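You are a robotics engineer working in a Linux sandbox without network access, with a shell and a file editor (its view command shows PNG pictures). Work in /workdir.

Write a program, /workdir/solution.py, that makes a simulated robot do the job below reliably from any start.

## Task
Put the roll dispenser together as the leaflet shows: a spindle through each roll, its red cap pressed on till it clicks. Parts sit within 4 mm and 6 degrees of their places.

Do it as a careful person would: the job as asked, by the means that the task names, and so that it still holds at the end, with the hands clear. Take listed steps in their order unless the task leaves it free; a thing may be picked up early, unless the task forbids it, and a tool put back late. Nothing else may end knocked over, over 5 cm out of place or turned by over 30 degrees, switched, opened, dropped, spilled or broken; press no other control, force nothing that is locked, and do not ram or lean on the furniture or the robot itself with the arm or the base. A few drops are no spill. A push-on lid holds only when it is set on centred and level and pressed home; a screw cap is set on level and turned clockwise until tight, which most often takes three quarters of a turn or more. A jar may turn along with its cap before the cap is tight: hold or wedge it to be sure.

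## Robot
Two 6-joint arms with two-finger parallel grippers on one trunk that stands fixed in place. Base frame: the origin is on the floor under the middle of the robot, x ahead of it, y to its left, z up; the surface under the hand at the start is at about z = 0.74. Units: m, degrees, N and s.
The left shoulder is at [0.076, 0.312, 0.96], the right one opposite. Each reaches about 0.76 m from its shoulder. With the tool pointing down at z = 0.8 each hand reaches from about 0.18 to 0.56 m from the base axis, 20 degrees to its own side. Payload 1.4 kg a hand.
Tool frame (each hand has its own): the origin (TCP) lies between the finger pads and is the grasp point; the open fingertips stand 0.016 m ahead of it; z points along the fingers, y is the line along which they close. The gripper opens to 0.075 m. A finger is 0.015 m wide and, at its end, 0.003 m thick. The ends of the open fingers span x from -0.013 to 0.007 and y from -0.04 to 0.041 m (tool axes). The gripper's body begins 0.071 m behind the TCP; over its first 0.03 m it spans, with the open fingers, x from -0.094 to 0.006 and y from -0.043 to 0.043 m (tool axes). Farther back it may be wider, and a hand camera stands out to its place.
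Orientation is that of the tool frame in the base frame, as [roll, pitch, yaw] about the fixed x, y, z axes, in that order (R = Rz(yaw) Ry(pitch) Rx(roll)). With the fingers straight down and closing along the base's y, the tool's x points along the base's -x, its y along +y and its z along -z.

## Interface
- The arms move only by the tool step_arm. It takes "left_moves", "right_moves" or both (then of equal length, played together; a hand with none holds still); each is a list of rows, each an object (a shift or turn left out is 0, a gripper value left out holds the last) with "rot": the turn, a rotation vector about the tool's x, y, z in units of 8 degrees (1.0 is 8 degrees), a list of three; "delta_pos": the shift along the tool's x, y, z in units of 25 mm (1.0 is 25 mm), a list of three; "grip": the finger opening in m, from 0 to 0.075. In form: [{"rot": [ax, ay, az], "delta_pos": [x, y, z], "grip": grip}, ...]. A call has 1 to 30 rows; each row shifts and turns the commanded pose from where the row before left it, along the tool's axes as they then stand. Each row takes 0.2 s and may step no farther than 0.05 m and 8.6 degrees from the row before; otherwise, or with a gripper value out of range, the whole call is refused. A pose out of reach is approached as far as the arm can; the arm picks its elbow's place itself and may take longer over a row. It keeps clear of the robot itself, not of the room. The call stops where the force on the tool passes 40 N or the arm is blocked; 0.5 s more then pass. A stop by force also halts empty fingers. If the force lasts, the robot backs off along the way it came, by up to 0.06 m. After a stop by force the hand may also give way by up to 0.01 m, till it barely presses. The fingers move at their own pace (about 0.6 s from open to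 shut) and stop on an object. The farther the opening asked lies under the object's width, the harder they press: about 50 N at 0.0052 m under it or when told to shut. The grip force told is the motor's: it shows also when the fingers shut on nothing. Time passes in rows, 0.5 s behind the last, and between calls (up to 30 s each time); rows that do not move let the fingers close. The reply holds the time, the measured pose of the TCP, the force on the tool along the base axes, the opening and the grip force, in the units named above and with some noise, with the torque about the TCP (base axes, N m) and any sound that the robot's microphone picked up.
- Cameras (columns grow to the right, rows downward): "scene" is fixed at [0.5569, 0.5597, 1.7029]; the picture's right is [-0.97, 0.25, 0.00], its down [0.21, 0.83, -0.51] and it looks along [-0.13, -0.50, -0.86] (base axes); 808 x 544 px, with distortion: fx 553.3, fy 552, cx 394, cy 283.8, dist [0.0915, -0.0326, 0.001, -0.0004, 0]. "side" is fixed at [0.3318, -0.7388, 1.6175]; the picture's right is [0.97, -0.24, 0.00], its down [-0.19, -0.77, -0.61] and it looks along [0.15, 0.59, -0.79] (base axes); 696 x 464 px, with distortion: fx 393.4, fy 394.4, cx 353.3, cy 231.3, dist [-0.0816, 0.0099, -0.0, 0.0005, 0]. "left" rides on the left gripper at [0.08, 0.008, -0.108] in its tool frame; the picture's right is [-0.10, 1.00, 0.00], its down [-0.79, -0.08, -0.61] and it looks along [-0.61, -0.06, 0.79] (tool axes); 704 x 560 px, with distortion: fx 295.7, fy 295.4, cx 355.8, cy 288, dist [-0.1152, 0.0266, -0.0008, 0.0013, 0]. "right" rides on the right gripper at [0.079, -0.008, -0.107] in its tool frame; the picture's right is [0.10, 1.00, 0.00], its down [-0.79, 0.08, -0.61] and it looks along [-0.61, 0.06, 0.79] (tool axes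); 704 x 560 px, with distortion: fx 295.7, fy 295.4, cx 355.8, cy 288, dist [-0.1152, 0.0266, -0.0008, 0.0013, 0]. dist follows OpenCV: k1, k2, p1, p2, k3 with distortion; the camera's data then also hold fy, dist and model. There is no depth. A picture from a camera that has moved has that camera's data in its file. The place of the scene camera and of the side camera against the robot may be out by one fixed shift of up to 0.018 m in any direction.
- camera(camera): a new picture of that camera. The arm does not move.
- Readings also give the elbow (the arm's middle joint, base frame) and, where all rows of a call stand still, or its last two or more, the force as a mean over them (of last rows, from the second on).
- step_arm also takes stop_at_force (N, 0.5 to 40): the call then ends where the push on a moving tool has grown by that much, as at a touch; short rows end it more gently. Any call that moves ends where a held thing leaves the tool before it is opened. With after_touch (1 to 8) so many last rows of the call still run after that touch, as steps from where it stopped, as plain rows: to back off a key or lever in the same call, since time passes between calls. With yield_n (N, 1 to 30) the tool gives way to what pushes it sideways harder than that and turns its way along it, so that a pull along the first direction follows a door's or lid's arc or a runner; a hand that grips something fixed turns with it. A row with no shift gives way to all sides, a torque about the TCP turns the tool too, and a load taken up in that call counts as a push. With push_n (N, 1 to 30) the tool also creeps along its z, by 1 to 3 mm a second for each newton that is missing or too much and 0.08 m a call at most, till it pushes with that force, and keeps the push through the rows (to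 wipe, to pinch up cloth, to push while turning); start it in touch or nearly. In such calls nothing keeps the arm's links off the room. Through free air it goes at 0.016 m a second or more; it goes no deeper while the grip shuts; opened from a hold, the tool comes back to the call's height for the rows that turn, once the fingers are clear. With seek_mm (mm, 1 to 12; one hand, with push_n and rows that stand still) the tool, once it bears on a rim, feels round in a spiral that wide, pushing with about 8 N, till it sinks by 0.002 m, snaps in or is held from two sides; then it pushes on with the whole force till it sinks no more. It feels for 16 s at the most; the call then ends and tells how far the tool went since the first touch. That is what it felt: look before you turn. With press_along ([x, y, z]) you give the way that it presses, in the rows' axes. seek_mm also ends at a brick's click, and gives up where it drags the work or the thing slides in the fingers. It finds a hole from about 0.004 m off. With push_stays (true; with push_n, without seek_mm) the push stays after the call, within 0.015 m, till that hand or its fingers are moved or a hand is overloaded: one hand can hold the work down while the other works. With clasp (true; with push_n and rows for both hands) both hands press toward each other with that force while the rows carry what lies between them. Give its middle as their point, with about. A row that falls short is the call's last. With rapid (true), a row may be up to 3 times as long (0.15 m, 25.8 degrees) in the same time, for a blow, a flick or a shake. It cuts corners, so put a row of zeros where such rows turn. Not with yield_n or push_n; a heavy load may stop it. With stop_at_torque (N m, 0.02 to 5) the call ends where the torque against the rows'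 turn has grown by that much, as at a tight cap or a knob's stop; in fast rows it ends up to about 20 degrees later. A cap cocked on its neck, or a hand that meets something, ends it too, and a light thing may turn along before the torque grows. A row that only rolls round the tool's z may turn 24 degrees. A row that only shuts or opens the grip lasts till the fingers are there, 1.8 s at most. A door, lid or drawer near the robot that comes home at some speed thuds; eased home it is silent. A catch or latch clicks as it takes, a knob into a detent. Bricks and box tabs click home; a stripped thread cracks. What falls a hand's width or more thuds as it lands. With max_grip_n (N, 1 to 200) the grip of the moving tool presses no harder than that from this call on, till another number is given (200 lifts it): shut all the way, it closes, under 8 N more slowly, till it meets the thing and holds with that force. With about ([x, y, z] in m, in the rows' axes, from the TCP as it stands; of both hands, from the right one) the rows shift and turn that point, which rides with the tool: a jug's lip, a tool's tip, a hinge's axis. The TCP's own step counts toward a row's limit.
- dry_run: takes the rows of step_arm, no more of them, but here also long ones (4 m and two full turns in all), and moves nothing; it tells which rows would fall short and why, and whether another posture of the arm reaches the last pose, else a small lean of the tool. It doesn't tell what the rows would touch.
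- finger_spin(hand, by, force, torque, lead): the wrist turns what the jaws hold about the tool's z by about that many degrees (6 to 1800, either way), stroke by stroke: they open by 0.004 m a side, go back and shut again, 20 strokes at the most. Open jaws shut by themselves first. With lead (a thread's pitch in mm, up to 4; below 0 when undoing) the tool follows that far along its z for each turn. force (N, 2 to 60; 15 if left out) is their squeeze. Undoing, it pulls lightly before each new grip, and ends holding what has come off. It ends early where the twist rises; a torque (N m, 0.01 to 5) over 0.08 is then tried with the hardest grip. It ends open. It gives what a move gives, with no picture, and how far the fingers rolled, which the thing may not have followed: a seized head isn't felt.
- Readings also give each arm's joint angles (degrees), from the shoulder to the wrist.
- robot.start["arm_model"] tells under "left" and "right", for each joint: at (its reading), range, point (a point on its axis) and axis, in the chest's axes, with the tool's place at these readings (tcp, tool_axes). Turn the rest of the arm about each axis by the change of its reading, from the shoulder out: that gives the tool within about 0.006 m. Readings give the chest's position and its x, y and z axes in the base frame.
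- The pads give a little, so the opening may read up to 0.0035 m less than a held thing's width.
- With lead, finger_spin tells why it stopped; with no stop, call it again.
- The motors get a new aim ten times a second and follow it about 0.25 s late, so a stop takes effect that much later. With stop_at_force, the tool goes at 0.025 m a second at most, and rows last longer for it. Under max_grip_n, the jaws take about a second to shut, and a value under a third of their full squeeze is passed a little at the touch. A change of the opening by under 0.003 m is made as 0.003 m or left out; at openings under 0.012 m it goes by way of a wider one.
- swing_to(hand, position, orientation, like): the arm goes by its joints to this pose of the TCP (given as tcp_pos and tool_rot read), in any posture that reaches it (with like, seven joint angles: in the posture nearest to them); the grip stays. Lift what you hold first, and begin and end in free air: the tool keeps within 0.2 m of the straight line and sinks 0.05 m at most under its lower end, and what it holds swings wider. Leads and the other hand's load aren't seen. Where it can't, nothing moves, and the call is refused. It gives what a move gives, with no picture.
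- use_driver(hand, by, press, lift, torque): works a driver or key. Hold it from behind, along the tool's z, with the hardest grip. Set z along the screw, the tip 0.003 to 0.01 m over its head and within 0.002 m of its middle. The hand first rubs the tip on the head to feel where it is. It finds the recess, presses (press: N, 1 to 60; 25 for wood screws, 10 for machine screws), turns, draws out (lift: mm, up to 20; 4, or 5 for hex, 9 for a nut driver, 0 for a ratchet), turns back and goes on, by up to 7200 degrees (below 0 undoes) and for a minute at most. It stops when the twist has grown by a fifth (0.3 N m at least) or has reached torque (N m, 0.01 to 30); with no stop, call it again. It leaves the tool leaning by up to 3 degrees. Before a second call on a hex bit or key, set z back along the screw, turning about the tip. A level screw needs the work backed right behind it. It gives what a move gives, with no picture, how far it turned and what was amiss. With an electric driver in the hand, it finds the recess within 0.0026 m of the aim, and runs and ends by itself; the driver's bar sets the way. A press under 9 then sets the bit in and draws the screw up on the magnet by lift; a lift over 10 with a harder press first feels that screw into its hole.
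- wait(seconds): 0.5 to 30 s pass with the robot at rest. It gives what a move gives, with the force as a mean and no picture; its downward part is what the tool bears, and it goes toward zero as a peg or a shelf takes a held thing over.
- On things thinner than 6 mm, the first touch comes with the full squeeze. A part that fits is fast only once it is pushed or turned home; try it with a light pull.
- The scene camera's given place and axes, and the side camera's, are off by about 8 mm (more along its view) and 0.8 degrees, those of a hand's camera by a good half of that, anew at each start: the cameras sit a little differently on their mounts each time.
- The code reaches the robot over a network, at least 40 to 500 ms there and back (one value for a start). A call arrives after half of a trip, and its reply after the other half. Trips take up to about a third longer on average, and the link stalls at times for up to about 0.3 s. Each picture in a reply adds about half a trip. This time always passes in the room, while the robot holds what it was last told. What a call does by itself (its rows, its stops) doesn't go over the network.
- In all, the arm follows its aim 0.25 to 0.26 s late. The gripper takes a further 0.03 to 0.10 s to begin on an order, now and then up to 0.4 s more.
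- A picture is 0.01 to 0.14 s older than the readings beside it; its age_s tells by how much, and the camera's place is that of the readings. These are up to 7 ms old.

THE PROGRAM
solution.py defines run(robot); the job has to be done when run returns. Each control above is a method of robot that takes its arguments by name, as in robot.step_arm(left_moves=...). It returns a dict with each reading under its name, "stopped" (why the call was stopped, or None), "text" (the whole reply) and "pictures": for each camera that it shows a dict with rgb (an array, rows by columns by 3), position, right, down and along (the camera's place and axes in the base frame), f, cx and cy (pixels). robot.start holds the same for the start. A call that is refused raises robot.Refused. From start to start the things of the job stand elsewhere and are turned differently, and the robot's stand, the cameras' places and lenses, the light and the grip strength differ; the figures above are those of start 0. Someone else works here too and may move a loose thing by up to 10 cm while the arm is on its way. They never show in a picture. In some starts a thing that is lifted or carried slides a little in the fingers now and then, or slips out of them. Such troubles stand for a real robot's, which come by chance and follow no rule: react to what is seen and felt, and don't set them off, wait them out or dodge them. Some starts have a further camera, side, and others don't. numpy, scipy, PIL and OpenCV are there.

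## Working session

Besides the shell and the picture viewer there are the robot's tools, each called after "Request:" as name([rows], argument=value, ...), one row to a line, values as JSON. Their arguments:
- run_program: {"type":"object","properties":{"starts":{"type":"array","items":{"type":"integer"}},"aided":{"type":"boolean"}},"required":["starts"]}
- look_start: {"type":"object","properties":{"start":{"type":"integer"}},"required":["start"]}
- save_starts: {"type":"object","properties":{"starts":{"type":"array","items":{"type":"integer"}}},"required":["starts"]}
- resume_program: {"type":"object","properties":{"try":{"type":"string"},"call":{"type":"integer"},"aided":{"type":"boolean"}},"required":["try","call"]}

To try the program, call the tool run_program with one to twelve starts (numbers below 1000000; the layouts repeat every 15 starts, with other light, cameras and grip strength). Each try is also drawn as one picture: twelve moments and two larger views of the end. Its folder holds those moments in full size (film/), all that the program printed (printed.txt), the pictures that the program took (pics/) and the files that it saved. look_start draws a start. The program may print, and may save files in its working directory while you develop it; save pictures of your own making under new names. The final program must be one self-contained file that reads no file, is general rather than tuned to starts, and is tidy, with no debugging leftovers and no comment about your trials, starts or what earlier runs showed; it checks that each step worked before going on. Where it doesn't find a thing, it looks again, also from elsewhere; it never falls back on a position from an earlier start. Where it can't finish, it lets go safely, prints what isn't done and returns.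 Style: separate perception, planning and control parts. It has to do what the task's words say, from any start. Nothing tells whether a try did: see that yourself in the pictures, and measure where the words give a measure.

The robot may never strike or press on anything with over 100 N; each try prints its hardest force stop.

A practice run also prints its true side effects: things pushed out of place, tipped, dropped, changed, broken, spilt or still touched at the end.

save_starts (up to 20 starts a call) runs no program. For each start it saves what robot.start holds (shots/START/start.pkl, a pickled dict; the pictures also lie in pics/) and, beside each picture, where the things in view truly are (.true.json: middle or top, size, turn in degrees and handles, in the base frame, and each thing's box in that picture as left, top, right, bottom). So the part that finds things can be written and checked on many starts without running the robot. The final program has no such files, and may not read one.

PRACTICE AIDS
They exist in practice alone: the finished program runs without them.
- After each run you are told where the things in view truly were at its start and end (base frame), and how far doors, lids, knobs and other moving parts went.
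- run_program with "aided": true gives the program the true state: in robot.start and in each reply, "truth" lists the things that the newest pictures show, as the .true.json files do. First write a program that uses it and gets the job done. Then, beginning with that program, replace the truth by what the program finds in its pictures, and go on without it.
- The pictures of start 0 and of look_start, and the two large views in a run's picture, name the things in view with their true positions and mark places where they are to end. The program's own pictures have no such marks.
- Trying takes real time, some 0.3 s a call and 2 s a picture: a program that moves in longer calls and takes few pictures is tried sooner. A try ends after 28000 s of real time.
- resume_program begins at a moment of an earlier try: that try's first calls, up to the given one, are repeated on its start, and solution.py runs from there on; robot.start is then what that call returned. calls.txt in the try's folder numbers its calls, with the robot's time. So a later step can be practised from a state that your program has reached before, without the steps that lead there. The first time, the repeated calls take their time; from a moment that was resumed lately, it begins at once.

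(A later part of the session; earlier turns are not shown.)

```bash
cd /workdir; cat src/i_arms.py; grep -n "" runs/040_start183/trace.txt | tail -62 | cut -c1-210
```

```text
# ======================================================================================
# Control
# ======================================================================================
class Trouble(Exception):
    """A step didn't work; the message says what was seen or felt."""


class Crowded(Trouble):
    """The robot kept a hand short of its aim, as it does to keep the arms apart."""


Push = namedtuple('Push', 'force point')
NO_PUSH = Push(np.zeros(3), np.zeros(3))
TOOL_POINTS = ((0, 0, 0), (0.05, 0, 0), (0, 0.05, 0))


def lead_for(push, q):
    """The angles by which the motors have to lead the joints for the tool to exert a push."""
    T, points, axes = chain(q)
    return np.cross(axes, apply(T, push.point) - points) @ push.force / JOINT_STIFFNESS


def within_limits(q):
    return np.clip(q, JOINT_LOW + (0, 0, ELBOW_KINK, 0, 0, 0), JOINT_HIGH)


class Arms:
    """Moves the tools to where they truly are to be, and keeps the belief's readings fresh.

    The joints are springs: to bear a load, each motor's aim has to lead its joint by some angle.
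    A stretched arm follows its readings less well, so it moves slowly.
    """
    ROW_TIME, ROW_TURN, ROW_SHIFT, STRETCHED = 0.2, 8 * DEG, 0.025, ELBOW_KINK + 30 * DEG

    def __init__(self, robot, belief):
        self.robot, self.belief = robot, belief
        self.push, self.clicks = dict.fromkeys(HANDS, NO_PUSH), 0
        self.take(robot.start)
        self.aim = dict(belief.read_joints)

    def take(self, reply):
        self.reply = reply
        heard = str(reply.get('heard'))
        self.clicks += ('snap' in heard or 'click' in heard) - ('pop' in heard)
        for hand in HANDS:
            self.belief.set_reading(hand, self.reading(hand))
            self.belief.opening[hand] = reply[f'{hand}_width']

    def reading(self, hand):
        R = Rotation.from_euler('xyz', self.reply[f'{hand}_tool_rot'], degrees=True).as_matrix()
        return pose(self.reply[f'{hand}_tcp_pos'], R)

    def thrust(self, hand):
        """The force that pushes the tool back along its fingers."""
        return -self.reading(hand)[:3, 2] @ self.reply[f'{hand}_wrist_force']

    def give(self, hand, force):
        """How far the aim has to lie beyond what the tool touches for it to press with this force."""
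        lead = lead_for(Push(force, np.zeros(3)), self.belief.read_joints[hand])
        return lead ** 2 @ JOINT_STIFFNESS / norm(force)

    def spare_lead(self, hand):
        """The lead beyond what the hand's push takes, which friction and unknown loads take up."""
        q = self.belief.read_joints[hand]
        return self.aim[hand] - q - lead_for(self.push[hand], q)

    def aims(self, hand, joints, speed, ease=False):
        """The motors' aims, row by row, that go through these true joint angles; with ease they shed the spare lead."""
        way = np.vstack([self.belief.joints(hand), *joints]) - self.belief.local[f'joints {hand}']
        way = np.vstack([way[0], *(joint_line(a, b, 2 * DEG) for a, b in zip(way, way[1:]))])
        spare = np.outer(np.linspace(1, 1 - ease, len(way)), self.spare_lead(hand))
        way += [lead_for(self.push[hand], q) for q in way] + spare
        way[1:] = within_limits(way[1:])
        poses = [chain(q)[0] for q in way]
        twists = np.array([twist_between(a, b) for a, b in zip(poses, poses[1:])])
        turns = np.maximum(norm(twists[:, 3:], axis=1), 0.9 * np.abs(np.diff(way, axis=0)).max(1))
        paces = np.minimum(speed / 0.15, np.where(way[1:, 2] < self.STRETCHED, 0.33, 1))
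        shares = np.maximum(norm(twists[:, :3], axis=1) / (speed * self.ROW_TIME), turns / (self.ROW_TURN * paces))
        clock = np.r_[0, np.cumsum(shares + 1e-9)]
        ticks = np.linspace(0, clock[-1], int(clock[-1]) + 2)[1:]
        return list(np.transpose([np.interp(ticks, clock, q) for q in way.T]))

    def rows(self, hand, aims):
        poses = [chain(q)[0] for q in [self.aim[hand], *aims]]
        steps = [inverse(a) @ b for a, b in zip(poses, poses[1:])]
        return [{'rot': list(turn_vector(step[:3, :3]) / self.ROW_TURN),
                 'delta_pos': list(step[:3, 3] / self.ROW_SHIFT)} for step in steps]

    def play(self, aims, grips=None, **options):
        """Moves the hands through rows of aims of one length; returns the trouble that cut this short, if any."""
        for first in range(0, len(next(iter(aims.values()))), 30):
            moves = {f'{hand}_moves': self.rows(hand, own[first:first + 30]) for hand, own in aims.items()}
            for hand, opening in (grips or {}).items():
                moves[f'{hand}_moves'][0]['grip'] = opening
            try:
                self.take(self.robot.step_arm(**moves, **options))
            except self.robot.Refused as refusal:
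                raise Trouble(f'a move was refused: {refusal}') from None
            stopped = self.reply['stopped']
            short = [hand for hand in aims if f'{hand} hand out of reach' in self.reply['text']]
            if stopped:
                self.push.update(dict.fromkeys(aims, NO_PUSH))
                self.rest(1)
            for hand, own in aims.items():
                q = self.belief.read_joints[hand]
                self.aim[hand] = q + lead_for(self.push[hand], q) if stopped or hand in short else own[:first + 30][-1]
            self.check_loads()
            if stopped or short:
                return Trouble(f'a move was {stopped}') if stopped else Crowded(f'the {short[0]} hand was kept short')
        return None

    def rest(self, seconds):
        self.take(self.robot.wait(seconds=seconds))

    def check_loads(self):
        for hand in HANDS:
            load = self.belief.load(hand)
            if load and self.belief.opening[hand] < 0.6 * HOLDS[load].width:
                self.belief.let_fall(load)
                raise Trouble(f'the {load} is no longer in the {hand} hand')

    def joints_for(self, hand, tools):
        joints, room = self.belief.joints_for(hand, tools)
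        if np.min(room) < min(self.belief.joints_for(hand, self.belief.pose(hand))[1], 0) - 1.5 * DEG:
            raise Trouble(f'the {hand} hand cannot reach there')
        return joints

    def way_to(self, hand, tool, opening=None):
        return plan_way(self.belief, hand, self.joints_for(hand, tool), max(self.belief.opening[hand], opening or 0))

    def travel(self, hand, way, opening=None, speed=0.19):
        """Goes through the air along a planned way."""
        empty = not self.belief.load(hand)
        trouble = self.play({hand: self.aims(hand, way, speed, empty)}, None if opening is None else {hand: opening})
        if trouble and self.miss(hand, self.belief.tool_at(hand, way[-1])) > 0.025:
            raise trouble
        if empty:
            self.drop_stale_lead(hand)

    def drop_stale_lead(self, hand):
        """A stop shifts the aim by an unknown amount; a light hand in free air shows where it has got to."""
        if np.abs(self.spare_lead(hand)).max() > 1.2 * DEG:
            self.aim[hand] = self.belief.read_joints[hand]

    def line(self, hand, *tools, speed=0.08, ease=False):
        """Goes along straight lines through the poses."""
        corners = [self.belief.pose(hand), *tools]
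        poses = [T for a, b in zip(corners, corners[1:]) for T in line_of_poses(a, b, 0.01)]
        trouble = self.play({hand: self.aims(hand, self.joints_for(hand, poses), speed, ease)})
        if trouble and not (isinstance(trouble, Crowded) and self.miss(hand, tools[-1]) < 3 * MM):
            raise trouble

    def miss(self, hand, tool, points=TOOL_POINTS):
        """How far the worst of these points of the tool's frame is from where the pose would have it."""
        return norm(apply(self.belief.pose(hand), points) - apply(tool, points), axis=1).max()

    def settle(self, hand, tool, tolerance=1.5 * MM, points=TOOL_POINTS[:1]):
        """Works off what the soft joints fall short by."""
        for _ in range(3):
            if self.miss(hand, tool, points) > tolerance:
                self.line(hand, tool)

    def aim_for(self, hand, push):
        q = self.belief.read_joints[hand]
        return within_limits(q + self.spare_lead(hand) + lead_for(push, q))

    def can_keep(self, pushes):
        """Whether the aims stay so near to the tools that the robot doesn't take the arms for blocked."""
        return all(norm((chain(self.aim_for(hand, push))[0] - chain(self.belief.read_joints[hand])[0])[:3, 3]) < 0.092
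                   for hand, push in pushes.items())

    def have_room(self, pushes):
        """Whether the joints' ranges allow for the leads that the pushes take."""
        aims = np.array([q + lead_for(pushes[hand], q) for hand, q in self.belief.read_joints.items()])
        return np.abs(aims - within_limits(aims)).max() < 3 * DEG

    def exert(self, pushes, sharply=False):
        """Changes the hands' pushes (forces in the base frame, at points of the tools) without moving them."""
        goals = {hand: self.aim_for(hand, push) for hand, push in pushes.items()}
        count = int(max(norm(goals[hand] - self.aim[hand]) for hand in goals) / ((23 if sharply else 2.5) * DEG)) + 1
        self.push.update(pushes)
        aims = {hand: list(np.linspace(self.aim[hand], goals[hand], count + 1)[1:]) for hand in goals}
        trouble = self.play(aims, rapid=sharply)
        return self.check_pushes() or trouble

    def check_pushes(self):
        """The robot may give up strong pushes without a word; the forces show what is left of them."""
        ways = {hand: unit(push.force) for hand, push in self.push.items() if push.force.any()}
        felt = {hand: -way @ self.reply[f'{hand}_wrist_force'] for hand, way in ways.items()}
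        asked = sum(norm(push.force) for push in self.push.values())
        if asked < 20 or sum(felt.values()) > 0.6 * asked:
            return None
        for hand, way in ways.items():
            q, self.push[hand] = self.belief.read_joints[hand], Push(way * felt[hand], self.push[hand].point)
            self.aim[hand] = q + lead_for(self.push[hand], q)
        return Trouble('the robot gave the push up')

    def relax(self):
        """Ends the pushes, after a small first step that shows whether they have been kept up."""
        for share in (0.88, 0.0):
            self.exert({hand: Push(share * push.force, push.point) for hand, push in self.push.items()})

    def grip(self, hand, opening, force=200):
        self.play({hand: [self.aim[hand]]}, {hand: opening}, max_grip_n=force)
        return self.belief.opening[hand]
251:Traceback (most recent call last):
252:  File "solution.py", line 2332, in park
253:    self.retire(hand)
254:    ~~~~~~~~~~~^^^^^^
255:  File "solution.py", line 2340, in retire
256:    self.arms.travel(hand, way or [self.arms.joints_for(hand, PARKING[hand])], speed=0.19 if way else 0.08)
257:    ~~~~~~~~~~~~~~~~^^^^^^^^^^^^^^^^^^^^^^^^^^^^^^^^^^^^^^^^^^^^^^^^^^^^^^^^^^^^^^^^^^^^^^^^^^^^^^^^^^^^^^^
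258:  File "solution.py", line 2216, in travel
259:    raise trouble
260:<run_path>.Crowded: the left hand was kept short
261:
262:During handling of the above exception, another exception occurred:
263:
264:Traceback (most recent call last):
265:  File "solution.py", line 3192, in attempt
266:    work(*a); return True
267:    ~~~~^^^^
268:  File "solution.py", line 3203, in method
269:    return getattr(Job, name)(self, *a, **k)
270:           ~~~~~~~~~~~~~~~~~~^^^^^^^^^^^^^^^
271:  File "solution.py", line 2894, in fit_spindle
272:    self.fetch(name, lambda: [lane_station(belief, name, cradle)])
273:    ~~~~~~~~~~^^^^^^^^^^^^^^^^^^^^^^^^^^^^^^^^^^^^^^^^^^^^^^^^^^^^
274:  File "solution.py", line 2529, in fetch
275:    hand = self.take(name, *FITTING[name], targets)
276:  File "solution.py", line 2487, in take
277:    ready = self.approach(name, plan)
278:  File "solution.py", line 2471, in approach
279:    self.go(choice.hand, backed(tool, HOVER), pick_station(belief, name).opening)
280:    ~~~~~~~^^^^^^^^^^^^^^^^^^^^^^^^^^^^^^^^^^^^^^^^^^^^^^^^^^^^^^^^^^^^^^^^^^^^^^
281:  File "solution.py", line 2326, in go
282:    self.park(other)
283:    ~~~~~~~~~^^^^^^^
284:  File "solution.py", line 2334, in park
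285:    self.retire(OTHER[hand])
286:    ~~~~~~~~~~~^^^^^^^^^^^^^
287:  File "solution.py", line 2340, in retire
288:    self.arms.travel(hand, way or [self.arms.joints_for(hand, PARKING[hand])], speed=0.19 if way else 0.08)
289:    ~~~~~~~~~~~~~~~~^^^^^^^^^^^^^^^^^^^^^^^^^^^^^^^^^^^^^^^^^^^^^^^^^^^^^^^^^^^^^^^^^^^^^^^^^^^^^^^^^^^^^^^
290:  File "solution.py", line 2216, in travel
291:    raise trouble
292:<run_path>.Crowded: the right hand was kept short
293:
294:During handling of the above exception, another exception occurred:
295:
296:Traceback (most recent call last):
297:  File "solution.py", line 3212, in run
298:    try: job.run()
299:         ~~~~~~~^^
300:  File "solution.py", line 2676, in run
301:    worked = self.attempt(step.work)
302:  File "solution.py", line 3197, in attempt
303:    if self.troubles > MOST_TROUBLES: raise Enough(str(trouble))
304:                                      ^^^^^^^^^^^^^^^^^^^^^^^^^^
305:<run_path>.Enough: the right hand was kept short
306:
307:END 220 leaflet:(736,83,740/-92) frame:-3,-4,1/-1 rest:-6,-6,0/-1 green:-3,-4,0/-1 white:-2,-3,0/-1 brown:-4,-4,-1/-1 bar:-6,-9,0/-1 s1:-6,-5,0/-1 s2:-4,-6,1/0 s3:-3,-5,1/-1 c1:3,-4,-1/-1 c2:3,-4,0/0 c3:2,-
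308:    green roll [-5.3 76.8 35. ]
309:    white roll [-0.9 17.1 35.3]
310:    brown roll [ -1.1 -43.6  34.8]
311:    spindle 2 [ 6.  74.7 36.7]
312:    spindle 3 [  5.9 -43.6  36.8]
```

```bash
cd /workdir; wc -l src/*.py; ls runs | tail -15
```

```text
   135 src/a_geom.py
    81 src/b_kin.py
   287 src/c_shape.py
   233 src/d_belief.py
   211 src/e_view.py
   520 src/f_eyes.py
   259 src/g_plan.py
   348 src/h_work.py
   205 src/i_arms.py
   314 src/j_hands.py
   501 src/k_job.py
     2 src/l_run.py
   105 src/x_dev.py
    11 src/y_drop.py
    15 src/y_pull.py
    19 src/z_exp134.py
    18 src/z_exp155.py
  3264 total
039_start174
039_start175
039_start176
040_start152
040_start165
040_start171
040_start175
040_start177
040_start178
040_start179
040_start181
040_start183
040_start184
040_start185
040_start188
```

```bash
cd /workdir; cat src/i_arms.py
```

```text
# ======================================================================================
# Control
# ======================================================================================
class Trouble(Exception):
    """A step didn't work; the message says what was seen or felt."""


class Crowded(Trouble):
    """The robot kept a hand short of its aim, as it does to keep the arms apart."""


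Push = namedtuple('Push', 'force point')
NO_PUSH = Push(np.zeros(3), np.zeros(3))
TOOL_POINTS = ((0, 0, 0), (0.05, 0, 0), (0, 0.05, 0))


def lead_for(push, q):
    """The angles by which the motors have to lead the joints for the tool to exert a push."""
    T, points, axes = chain(q)
    return np.cross(axes, apply(T, push.point) - points) @ push.force / JOINT_STIFFNESS


def within_limits(q):
    return np.clip(q, JOINT_LOW + (0, 0, ELBOW_KINK, 0, 0, 0), JOINT_HIGH)


class Arms:
    """Moves the tools to where they truly are to be, and keeps the belief's readings fresh.

    The joints are springs: to bear a load, each motor's aim has to lead its joint by some angle.
    A stretched arm follows its readings less well, so it moves slowly.
    """
    ROW_TIME, ROW_TURN, ROW_SHIFT, STRETCHED = 0.2, 8 * DEG, 0.025, ELBOW_KINK + 30 * DEG

    def __init__(self, robot, belief):
        self.robot, self.belief = robot, belief
        self.push, self.clicks = dict.fromkeys(HANDS, NO_PUSH), 0
        self.take(robot.start)
        self.aim = dict(belief.read_joints)

    def take(self, reply):
        self.reply = reply
        heard = str(reply.get('heard'))
        self.clicks += ('snap' in heard or 'click' in heard) - ('pop' in heard)
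        for hand in HANDS:
            self.belief.set_reading(hand, self.reading(hand))
            self.belief.opening[hand] = reply[f'{hand}_width']

    def reading(self, hand):
        R = Rotation.from_euler('xyz', self.reply[f'{hand}_tool_rot'], degrees=True).as_matrix()
        return pose(self.reply[f'{hand}_tcp_pos'], R)

    def thrust(self, hand):
        """The force that pushes the tool back along its fingers."""
        return -self.reading(hand)[:3, 2] @ self.reply[f'{hand}_wrist_force']

    def give(self, hand, force):
        """How far the aim has to lie beyond what the tool touches for it to press with this force."""
        lead = lead_for(Push(force, np.zeros(3)), self.belief.read_joints[hand])
        return lead ** 2 @ JOINT_STIFFNESS / norm(force)

    def spare_lead(self, hand):
        """The lead beyond what the hand's push takes, which friction and unknown loads take up."""
        q = self.belief.read_joints[hand]
        return self.aim[hand] - q - lead_for(self.push[hand], q)

    def aims(self, hand, joints, speed, ease=False):
        """The motors' aims, row by row, that go through these true joint angles; with ease they shed the spare lead."""
        way = np.vstack([self.belief.joints(hand), *joints]) - self.belief.local[f'joints {hand}']
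        way = np.vstack([way[0], *(joint_line(a, b, 2 * DEG) for a, b in zip(way, way[1:]))])
        spare = np.outer(np.linspace(1, 1 - ease, len(way)), self.spare_lead(hand))
        way += [lead_for(self.push[hand], q) for q in way] + spare
        way[1:] = within_limits(way[1:])
        poses = [chain(q)[0] for q in way]
        twists = np.array([twist_between(a, b) for a, b in zip(poses, poses[1:])])
        turns = np.maximum(norm(twists[:, 3:], axis=1), 0.9 * np.abs(np.diff(way, axis=0)).max(1))
        paces = np.minimum(speed / 0.15, np.where(way[1:, 2] < self.STRETCHED, 0.33, 1))
        shares = np.maximum(norm(twists[:, :3], axis=1) / (speed * self.ROW_TIME), turns / (self.ROW_TURN * paces))
        clock = np.r_[0, np.cumsum(shares + 1e-9)]
        ticks = np.linspace(0, clock[-1], int(clock[-1]) + 2)[1:]
        return list(np.transpose([np.interp(ticks, clock, q) for q in way.T]))

    def rows(self, hand, aims):
        poses = [chain(q)[0] for q in [self.aim[hand], *aims]]
        steps = [inverse(a) @ b for a, b in zip(poses, poses[1:])]
        return [{'rot': list(turn_vector(step[:3, :3]) / self.ROW_TURN),
                 'delta_pos': list(step[:3, 3] / self.ROW_SHIFT)} for step in steps]

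    def play(self, aims, grips=None, **options):
        """Moves the hands through rows of aims of one length; returns the trouble that cut this short, if any."""
        for first in range(0, len(next(iter(aims.values()))), 30):
            moves = {f'{hand}_moves': self.rows(hand, own[first:first + 30]) for hand, own in aims.items()}
            for hand, opening in (grips or {}).items():
                moves[f'{hand}_moves'][0]['grip'] = opening
            try:
                self.take(self.robot.step_arm(**moves, **options))
            except self.robot.Refused as refusal:
                raise Trouble(f'a move was refused: {refusal}') from None
            stopped = self.reply['stopped']
            short = [hand for hand in aims if f'{hand} hand out of reach' in self.reply['text']]
            if stopped:
                self.push.update(dict.fromkeys(aims, NO_PUSH))
                self.rest(1)
            for hand, own in aims.items():
                q = self.belief.read_joints[hand]
                self.aim[hand] = q + lead_for(self.push[hand], q) if stopped or hand in short else own[:first + 30][-1]
            self.check_loads()
            if stopped or short:
                return Trouble(f'a move was {stopped}') if stopped else Crowded(f'the {short[0]} hand was kept short')
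        return None

    def rest(self, seconds):
        self.take(self.robot.wait(seconds=seconds))

    def check_loads(self):
        for hand in HANDS:
            load = self.belief.load(hand)
            if load and self.belief.opening[hand] < 0.6 * HOLDS[load].width:
                self.belief.let_fall(load)
                raise Trouble(f'the {load} is no longer in the {hand} hand')

    def joints_for(self, hand, tools):
        joints, room = self.belief.joints_for(hand, tools)
        if np.min(room) < min(self.belief.joints_for(hand, self.belief.pose(hand))[1], 0) - 1.5 * DEG:
            raise Trouble(f'the {hand} hand cannot reach there')
        return joints

    def way_to(self, hand, tool, opening=None):
        return plan_way(self.belief, hand, self.joints_for(hand, tool), max(self.belief.opening[hand], opening or 0))

    def travel(self, hand, way, opening=None, speed=0.19):
        """Goes through the air along a planned way."""
        empty = not self.belief.load(hand)
        trouble = self.play({hand: self.aims(hand, way, speed, empty)}, None if opening is None else {hand: opening})
        if trouble and self.miss(hand, self.belief.tool_at(hand, way[-1])) > 0.025:
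            raise trouble
        if empty:
            self.drop_stale_lead(hand)

    def drop_stale_lead(self, hand):
        """A stop shifts the aim by an unknown amount; a light hand in free air shows where it has got to."""
        if np.abs(self.spare_lead(hand)).max() > 1.2 * DEG:
            self.aim[hand] = self.belief.read_joints[hand]

    def line(self, hand, *tools, speed=0.08, ease=False):
        """Goes along straight lines through the poses."""
        corners = [self.belief.pose(hand), *tools]
        poses = [T for a, b in zip(corners, corners[1:]) for T in line_of_poses(a, b, 0.01)]
        trouble = self.play({hand: self.aims(hand, self.joints_for(hand, poses), speed, ease)})
        if trouble and not (isinstance(trouble, Crowded) and self.miss(hand, tools[-1]) < 3 * MM):
            raise trouble

    def miss(self, hand, tool, points=TOOL_POINTS):
        """How far the worst of these points of the tool's frame is from where the pose would have it."""
        return norm(apply(self.belief.pose(hand), points) - apply(tool, points), axis=1).max()

    def settle(self, hand, tool, tolerance=1.5 * MM, points=TOOL_POINTS[:1]):
        """Works off what the soft joints fall short by."""
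        for _ in range(3):
            if self.miss(hand, tool, points) > tolerance:
                self.line(hand, tool)

    def aim_for(self, hand, push):
        q = self.belief.read_joints[hand]
        return within_limits(q + self.spare_lead(hand) + lead_for(push, q))

    def can_keep(self, pushes):
        """Whether the aims stay so near to the tools that the robot doesn't take the arms for blocked."""
        return all(norm((chain(self.aim_for(hand, push))[0] - chain(self.belief.read_joints[hand])[0])[:3, 3]) < 0.092
                   for hand, push in pushes.items())

    def have_room(self, pushes):
        """Whether the joints' ranges allow for the leads that the pushes take."""
        aims = np.array([q + lead_for(pushes[hand], q) for hand, q in self.belief.read_joints.items()])
        return np.abs(aims - within_limits(aims)).max() < 3 * DEG

    def exert(self, pushes, sharply=False):
        """Changes the hands' pushes (forces in the base frame, at points of the tools) without moving them."""
        goals = {hand: self.aim_for(hand, push) for hand, push in pushes.items()}
        count = int(max(norm(goals[hand] - self.aim[hand]) for hand in goals) / ((23 if sharply else 2.5) * DEG)) + 1
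        self.push.update(pushes)
        aims = {hand: list(np.linspace(self.aim[hand], goals[hand], count + 1)[1:]) for hand in goals}
        trouble = self.play(aims, rapid=sharply)
        return self.check_pushes() or trouble

    def check_pushes(self):
        """The robot may give up strong pushes without a word; the forces show what is left of them."""
        ways = {hand: unit(push.force) for hand, push in self.push.items() if push.force.any()}
        felt = {hand: -way @ self.reply[f'{hand}_wrist_force'] for hand, way in ways.items()}
        asked = sum(norm(push.force) for push in self.push.values())
        if asked < 20 or sum(felt.values()) > 0.6 * asked:
            return None
        for hand, way in ways.items():
            q, self.push[hand] = self.belief.read_joints[hand], Push(way * felt[hand], self.push[hand].point)
            self.aim[hand] = q + lead_for(self.push[hand], q)
        return Trouble('the robot gave the push up')

    def relax(self):
        """Ends the pushes, after a small first step that shows whether they have been kept up."""
        for share in (0.88, 0.0):
            self.exert({hand: Push(share * push.force, push.point) for hand, push in self.push.items()})

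    def grip(self, hand, opening, force=200):
        self.play({hand: [self.aim[hand]]}, {hand: opening}, max_grip_n=force)
        return self.belief.opening[hand]
```

```bash
cd /workdir; cat src/j_hands.py
```

```text
# ======================================================================================
# Control: looking, taking and laying down
# ======================================================================================
PARKING = {hand: pose((0.27, 0.42 * SIDE[hand], 0.97), TOOL_DOWN) for hand in HANDS}
SURVEY = [(hand, pose((x, y * SIDE[hand], z), tool_turn(*np.multiply(angles, (SIDE[hand], 1, SIDE[hand])) * DEG)))
          for hand in ('right', 'left')
          for x, y, z, *angles in ((0.36, 0.36, 0.95, 0, 10, 0), (0.40, 0.12, 0.93, -25, 20, 50))]
COMB_POINTS = np.array([(x, y) for y in (-0.52, -0.3, -0.1, 0.1, 0.3, 0.52) for x in (0.34, 0.52)])


class Handler:
    """The skills that all steps of the job share."""

    def __init__(self, robot):
        self.robot, self.belief = robot, Belief()
        self.eyes, self.arms = Eyes(self.belief), Arms(robot, self.belief)
        self.fixed_cameras = [name for name in FIXED_CAMERAS if name in robot.start['pictures']]
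        self.comb_tilts = itertools.cycle((20, 40, 10, 30, 48))

    # ---- moving ----
    def go(self, hand, tool, opening=None, beside_other=False):
        """Brings a hand to a pose; the other one makes way unless they are to work together."""
        belief, arms, other = self.belief, self.arms, OTHER[hand]
        if arms.miss(hand, tool) < 0.015 and (opening is None or abs(opening - belief.opening[hand]) < 3 * MM):
            return arms.settle(hand, tool, points=TOOL_POINTS)
        if not beside_other and norm(belief.pose(other)[:2, 3] - tool[:2, 3]) < 0.33:
            self.park(other)
        way = arms.way_to(hand, tool, opening)
        if way is None and not beside_other:
            self.park(other)
            way = arms.way_to(hand, tool, opening)
        if way is None:
            raise Trouble(f'the {hand} hand has no clear way')
        try:
            return arms.travel(hand, way, opening)
        except Crowded:
            if beside_other or arms.miss(other, PARKING[other]) < 0.03:
                raise
            self.park(other)
            return self.go(hand, tool, opening, beside_other=True)

    def park(self, hand):
        """Takes an empty hand out of the way; where the other arm hems it in, that one goes first."""
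        try:
            self.retire(hand)
        except Crowded:
            self.retire(OTHER[hand])
            self.retire(hand)

    def retire(self, hand):
        if self.arms.miss(hand, PARKING[hand]) > 0.03 and not self.belief.load(hand):
            way = self.arms.way_to(hand, PARKING[hand])
            self.arms.travel(hand, way or [self.arms.joints_for(hand, PARKING[hand])], speed=0.19 if way else 0.08)

    def back_off(self, hand, distance=HOVER):
        """Draws the fingers back as far as the joints allow, or else upward."""
        tool = self.belief.pose(hand)
        ways = [[backed(tool, along), shifted(backed(tool, along), EZ * up)]
                for along, up in ((distance, 0), (0.03, distance - 0.03), (0.0, distance), (0.03, 0))]
        rooms = [min(self.belief.joints_for(hand, way)[1].min(), 0) for way in ways]
        self.arms.line(hand, *ways[np.argmax(rooms)], ease=True)

    # ---- looking ----
    def look(self, camera, wanted=()):
        """Returns the things seen. A hand may still be coming to rest, so its picture is retaken if it doesn't fit."""
        seen = self.glance(camera, wanted, camera in HANDS)
        if seen is None:
            self.arms.rest(2)
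            seen = self.glance(camera, wanted, False)
        return seen

    def glance(self, camera, wanted, choosy):
        picture = self.robot.camera(camera=camera)['pictures'][camera]
        return self.eyes.see(camera, picture, self.arms.reading(camera) if camera in HANDS else None, wanted, choosy)

    def look_from_afar(self):
        for hand in HANDS:
            self.park(hand)
        return set().union(*map(self.look, self.fixed_cameras))

    def free_hands(self):
        return [hand for hand in HANDS if not self.belief.load(hand)]

    def look_at(self, targets, rays, wanted=(), distances=(0.2, 0.26, 0.32)):
        """Looks at some points with a free hand's camera, along one of the rays."""
        view = plan_view(self.belief, self.free_hands(), np.array(targets), rays, distances)
        if view is None:
            return set()
        self.go(*view, OPEN)
        return self.look(view[0], wanted)

    def look_over(self, point, wanted=(), tilts=(15, 35), distances=(0.26, 0.32)):
        """Looks down on the table round a point."""
        targets = np.r_[point[:2], TABLE] + np.vstack([np.zeros(3), lattice((-0.1, 0.1), (-0.1, 0.1), [0])])
        return self.look_at(targets, downward(np.arange(8) * np.pi / 4, tilts), wanted, distances)

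    def survey(self, wanted=None):
        """Looks over the table with each free hand, which also shows how its joints' readings are off."""
        for hand, tool in SURVEY:
            if hand in self.free_hands() and not (wanted and self.belief.knows(wanted)):
                if self.belief.joints_for(hand, tool)[1] > 0 and Space(self.belief, hand).hand_gaps(tool, OPEN) > 0.02:
                    self.go(hand, tool, OPEN)
                    self.look(hand)

    def comb(self, name):
        """Looks over one part of the table after another till it sees the thing, each time at another slant."""
        belief = self.belief
        for point in COMB_POINTS[inside_table(belief, COMB_POINTS) > 0]:
            if not belief.knows(name):
                self.look_over(point, [name], [next(self.comb_tilts)])

    def find(self, name):
        """Looks for a thing that isn't where it was believed to be, from one place after another."""
        belief = self.belief
        if (self.look_for_fallen if name in belief.fallen else self.look_for_moved)(name):
            return
        belief.forget(name)
        self.look_from_afar()
        self.survey(name)
        self.comb(name)
        if not belief.knows(name):
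            belief.let_fall(name)
            raise Trouble(f'the {name} is nowhere to be seen')

    def look_for_moved(self, name):
        """Returns whether it saw the thing; a part on the frame counts as there till its place shows empty."""
        belief = self.belief
        if any(name in self.look(camera, [name]) for camera in self.fixed_cameras):
            return True
        place = belief.pose(name)[:3, 3] if belief.knows(name) else belief.lost_at.get(name)
        return place is not None and name in self.look_over(place, [name]) or belief.parent.get(name) == 'frame'

    def look_for_fallen(self, name):
        """The same for a part that may lie anyhow: the far cameras only tell where to take a near look."""
        belief = self.belief
        belief.forget(name)
        self.look_from_afar()
        belief.forget(name)
        seen_at, fell_at = belief.lost_at[name], belief.fallen[name]
        for place, tilts in ((seen_at, (0, 15)), (fell_at, (25,)), (seen_at, (35, 50))):
            belief.lost_at[name] = place
            if name in self.look_over(place, [name], tilts, (0.33, 0.38)):
                return True
        return False

    def confirm(self, hand, name):
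        """Returns whether a near look shows a thing, and else finds it; a loose cap or bar may then be upset."""
        if name in self.look(hand, [name]):
            return True
        if name in TIPPING and self.belief.parent.get(name) is None:
            self.belief.let_fall(name)
        self.find(name)
        return False

    def need(self, *names):
        for name in names:
            if not self.belief.knows(name):
                self.find(name)

    def tell_mouth(self, name):
        """Looks at a loose cap's ends till it is plain which one is open."""
        belief = self.belief
        for tilts in ((50, 60), (35, 45), (55, 65)):
            if name not in lying_about(belief, CAPS) or belief.mouth_votes[name] >= 0.6:
                return
            cap = belief.pose(name)
            azimuths = heading(cap) + np.array([-20, 0, 20, 160, 180, 200]) * DEG
            self.look_at([cap[:3, 3]], downward(azimuths, tilts), [name])
        belief.mouth_votes[name] = max(belief.mouth_votes[name], 0.6 * belief.knows(name))

    # ---- taking ----
    def approach(self, name, plan):
        """Hovers over a thing till the plan, given the last one, agrees with what the hand's camera shows."""
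        belief, choice, looked, doubted = self.belief, None, None, False
        for _ in range(7):
            self.tell_mouth(name)
            self.need(name, 'frame')
            choice = plan(choice)
            if choice is None:
                return None
            tool = pick_station(belief, name).places[choice.picks[0], 0] @ choice.grasp
            if looked == choice.hand and self.arms.miss(choice.hand, backed(tool, HOVER)) < 0.012:
                return choice.hand, tool
            self.go(choice.hand, backed(tool, HOVER), pick_station(belief, name).opening)
            looked = choice.hand
            if doubted:
                self.look(choice.hand, [name])
            else:
                doubted = not self.confirm(choice.hand, name)
        raise Trouble(f'the {name} does not stay where it is seen')

    def take(self, name, hands, grasps, targets, choose=choose_grasp):
        """Grips a thing in a way that suits the stations that it goes to; returns the hand, or None if none does."""
        belief = self.belief

        def plan(last):
            stations = [pick_station(belief, name), *targets()]
            kept = last and keep_grasp(belief, last.hand, last.grasp, stations)
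            return kept or choose(belief, hands, grasps, stations)
        ready = self.approach(name, plan)
        if ready is None:
            return None
        hand, tool = ready
        self.close_in(hand, tool, name)
        return hand

    def close_in(self, hand, tool, name):
        """Goes down onto a thing and shuts the fingers on it; where a finger lands on it, it looks and aims anew."""
        belief, arms, hold = self.belief, self.arms, HOLDS[name]
        place, opening, down = belief.pose(name)[:3, 3], belief.opening[hand], self.descend(hand, tool)
        if not down and name in self.look(hand, [name]) and norm(belief.pose(name)[:3, 3] - place) < 0.012:
            down = self.descend(hand, shifted(tool, belief.pose(name)[:3, 3] - place))
        if down and -4 * MM < arms.grip(hand, 0.0, hold.force) - hold.width < 3 * MM:
            return
        self.let_go(hand, opening)
        raise Trouble(f'the {hand} hand did not get hold of the {name}')

    def descend(self, hand, tool):
        """Returns whether the open fingers got down to the pose freely; if not, it draws them back a little."""
        arms, near = self.arms, backed(tool, 0.03)
        arms.line(hand, near, speed=0.07)
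        arms.settle(hand, near, 3 * MM)
        arms.line(hand, tool, speed=0.06)
        if arms.miss(hand, tool) < 7 * MM:
            arms.settle(hand, tool)
            if arms.thrust(hand) < 15:
                return True
        arms.line(hand, near, ease=True)
        return False

    def lift(self, hand, name, height=0.06):
        self.belief.grasped(name, hand)
        tool = self.belief.pose(hand)
        if self.belief.joints_for(hand, shifted(tool, EZ * height))[1] > 0:
            self.arms.line(hand, shifted(tool, EZ * 0.02), shifted(tool, EZ * height), speed=0.07)
        else:
            self.arms.line(hand, shifted(backed(tool, 0.01), EZ * 0.01), backed(tool, height), speed=0.07)

    def fetch(self, name, targets):
        """Takes a thing up for fitting; one that lies awkwardly is first laid down elsewhere."""
        for _ in range(3):
            hand = self.take(name, *FITTING[name], targets)
            if hand:
                self.lift(hand, name)
                return hand
            self.shift(name, [self.belief.pose('frame')], targets())
        raise Trouble(f'no grasp fits the {name}')

    def shift(self, name, sites, targets=()):
        """Lays a thing down properly at a free spot that is clear of the frame's work at the sites."""
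        belief = self.belief
        if is_upset(belief, name):
            if self.carry(name, TIPPING[name].grasps, lambda: tipping_station(belief, name), TIPPING[name].press):
                return
        if not self.carry(name, SHIFTING[name], lambda: spot_station(belief, name, sites, targets)):
            self.hook(name)

    def carry(self, name, grasps, station, press=0.002):
        """Takes a thing to one of the station's spots; returns whether a grasp allowed for that."""
        spots = station()
        hand = self.take(name, HANDS, grasps, lambda: [spots], any_grasp)
        if hand:
            self.lift(hand, name)
            self.lay_down(hand, station(), press)
        return bool(hand)

    def hook(self, name):
        """Draws a thing that no grasp reaches nearer with the shut fingers."""
        for step in range(3):
            plan = plan_hook(self.belief, name)
            if plan is None:
                raise Trouble(f'the {name} is out of reach')
            hand, first, last = plan
            if step and self.arms.miss(hand, backed(first, HOVER)) < 0.012:
                break
            self.go(hand, backed(first, HOVER), OPEN)
            self.look(hand, [name])
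        self.go(hand, backed(first, HOVER), OPEN)
        self.arms.grip(hand, 0.0)
        self.arms.line(hand, backed(first, 0.03), first, speed=0.05)
        self.arms.settle(hand, first)
        self.arms.line(hand, last, speed=0.04)
        self.arms.line(hand, shifted(last, (first - last)[:3, 3] * 0.1))
        self.back_off(hand)
        self.belief.forget(name)
        self.find(name)

    # ---- laying down ----
    def route(self, hand, station):
        """The station's row of poses that suits the way in which the hand holds its load."""
        name = self.belief.load(hand)
        choice = keep_grasp(self.belief, hand, upright_grasp(self.belief.local[name]), [station])
        if choice is None:
            raise Trouble(f'the {name} cannot be brought there as it is held')
        return station.places[choice.picks[0]]

    def tool_for(self, hand, place):
        """The tool's pose that brings its load to a place."""
        return place @ upright_grasp(self.belief.local[self.belief.load(hand)])

    def lay_down(self, hand, spots, press=0.002):
        belief, name = self.belief, self.belief.load(hand)
        spot, above = self.route(hand, spots)
        self.go(hand, self.tool_for(hand, above))
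        self.look(hand)
        self.arms.line(hand, self.tool_for(hand, shifted(spot, EZ * 0.012)))
        self.arms.line(hand, self.tool_for(hand, shifted(spot, EZ * -press)), speed=0.04)
        belief.laid_down(name)
        self.let_go(hand, spots.opening)
        self.confirm(hand, name)

    def let_go(self, hand, opening):
        self.arms.grip(hand, opening)
        self.back_off(hand)
```

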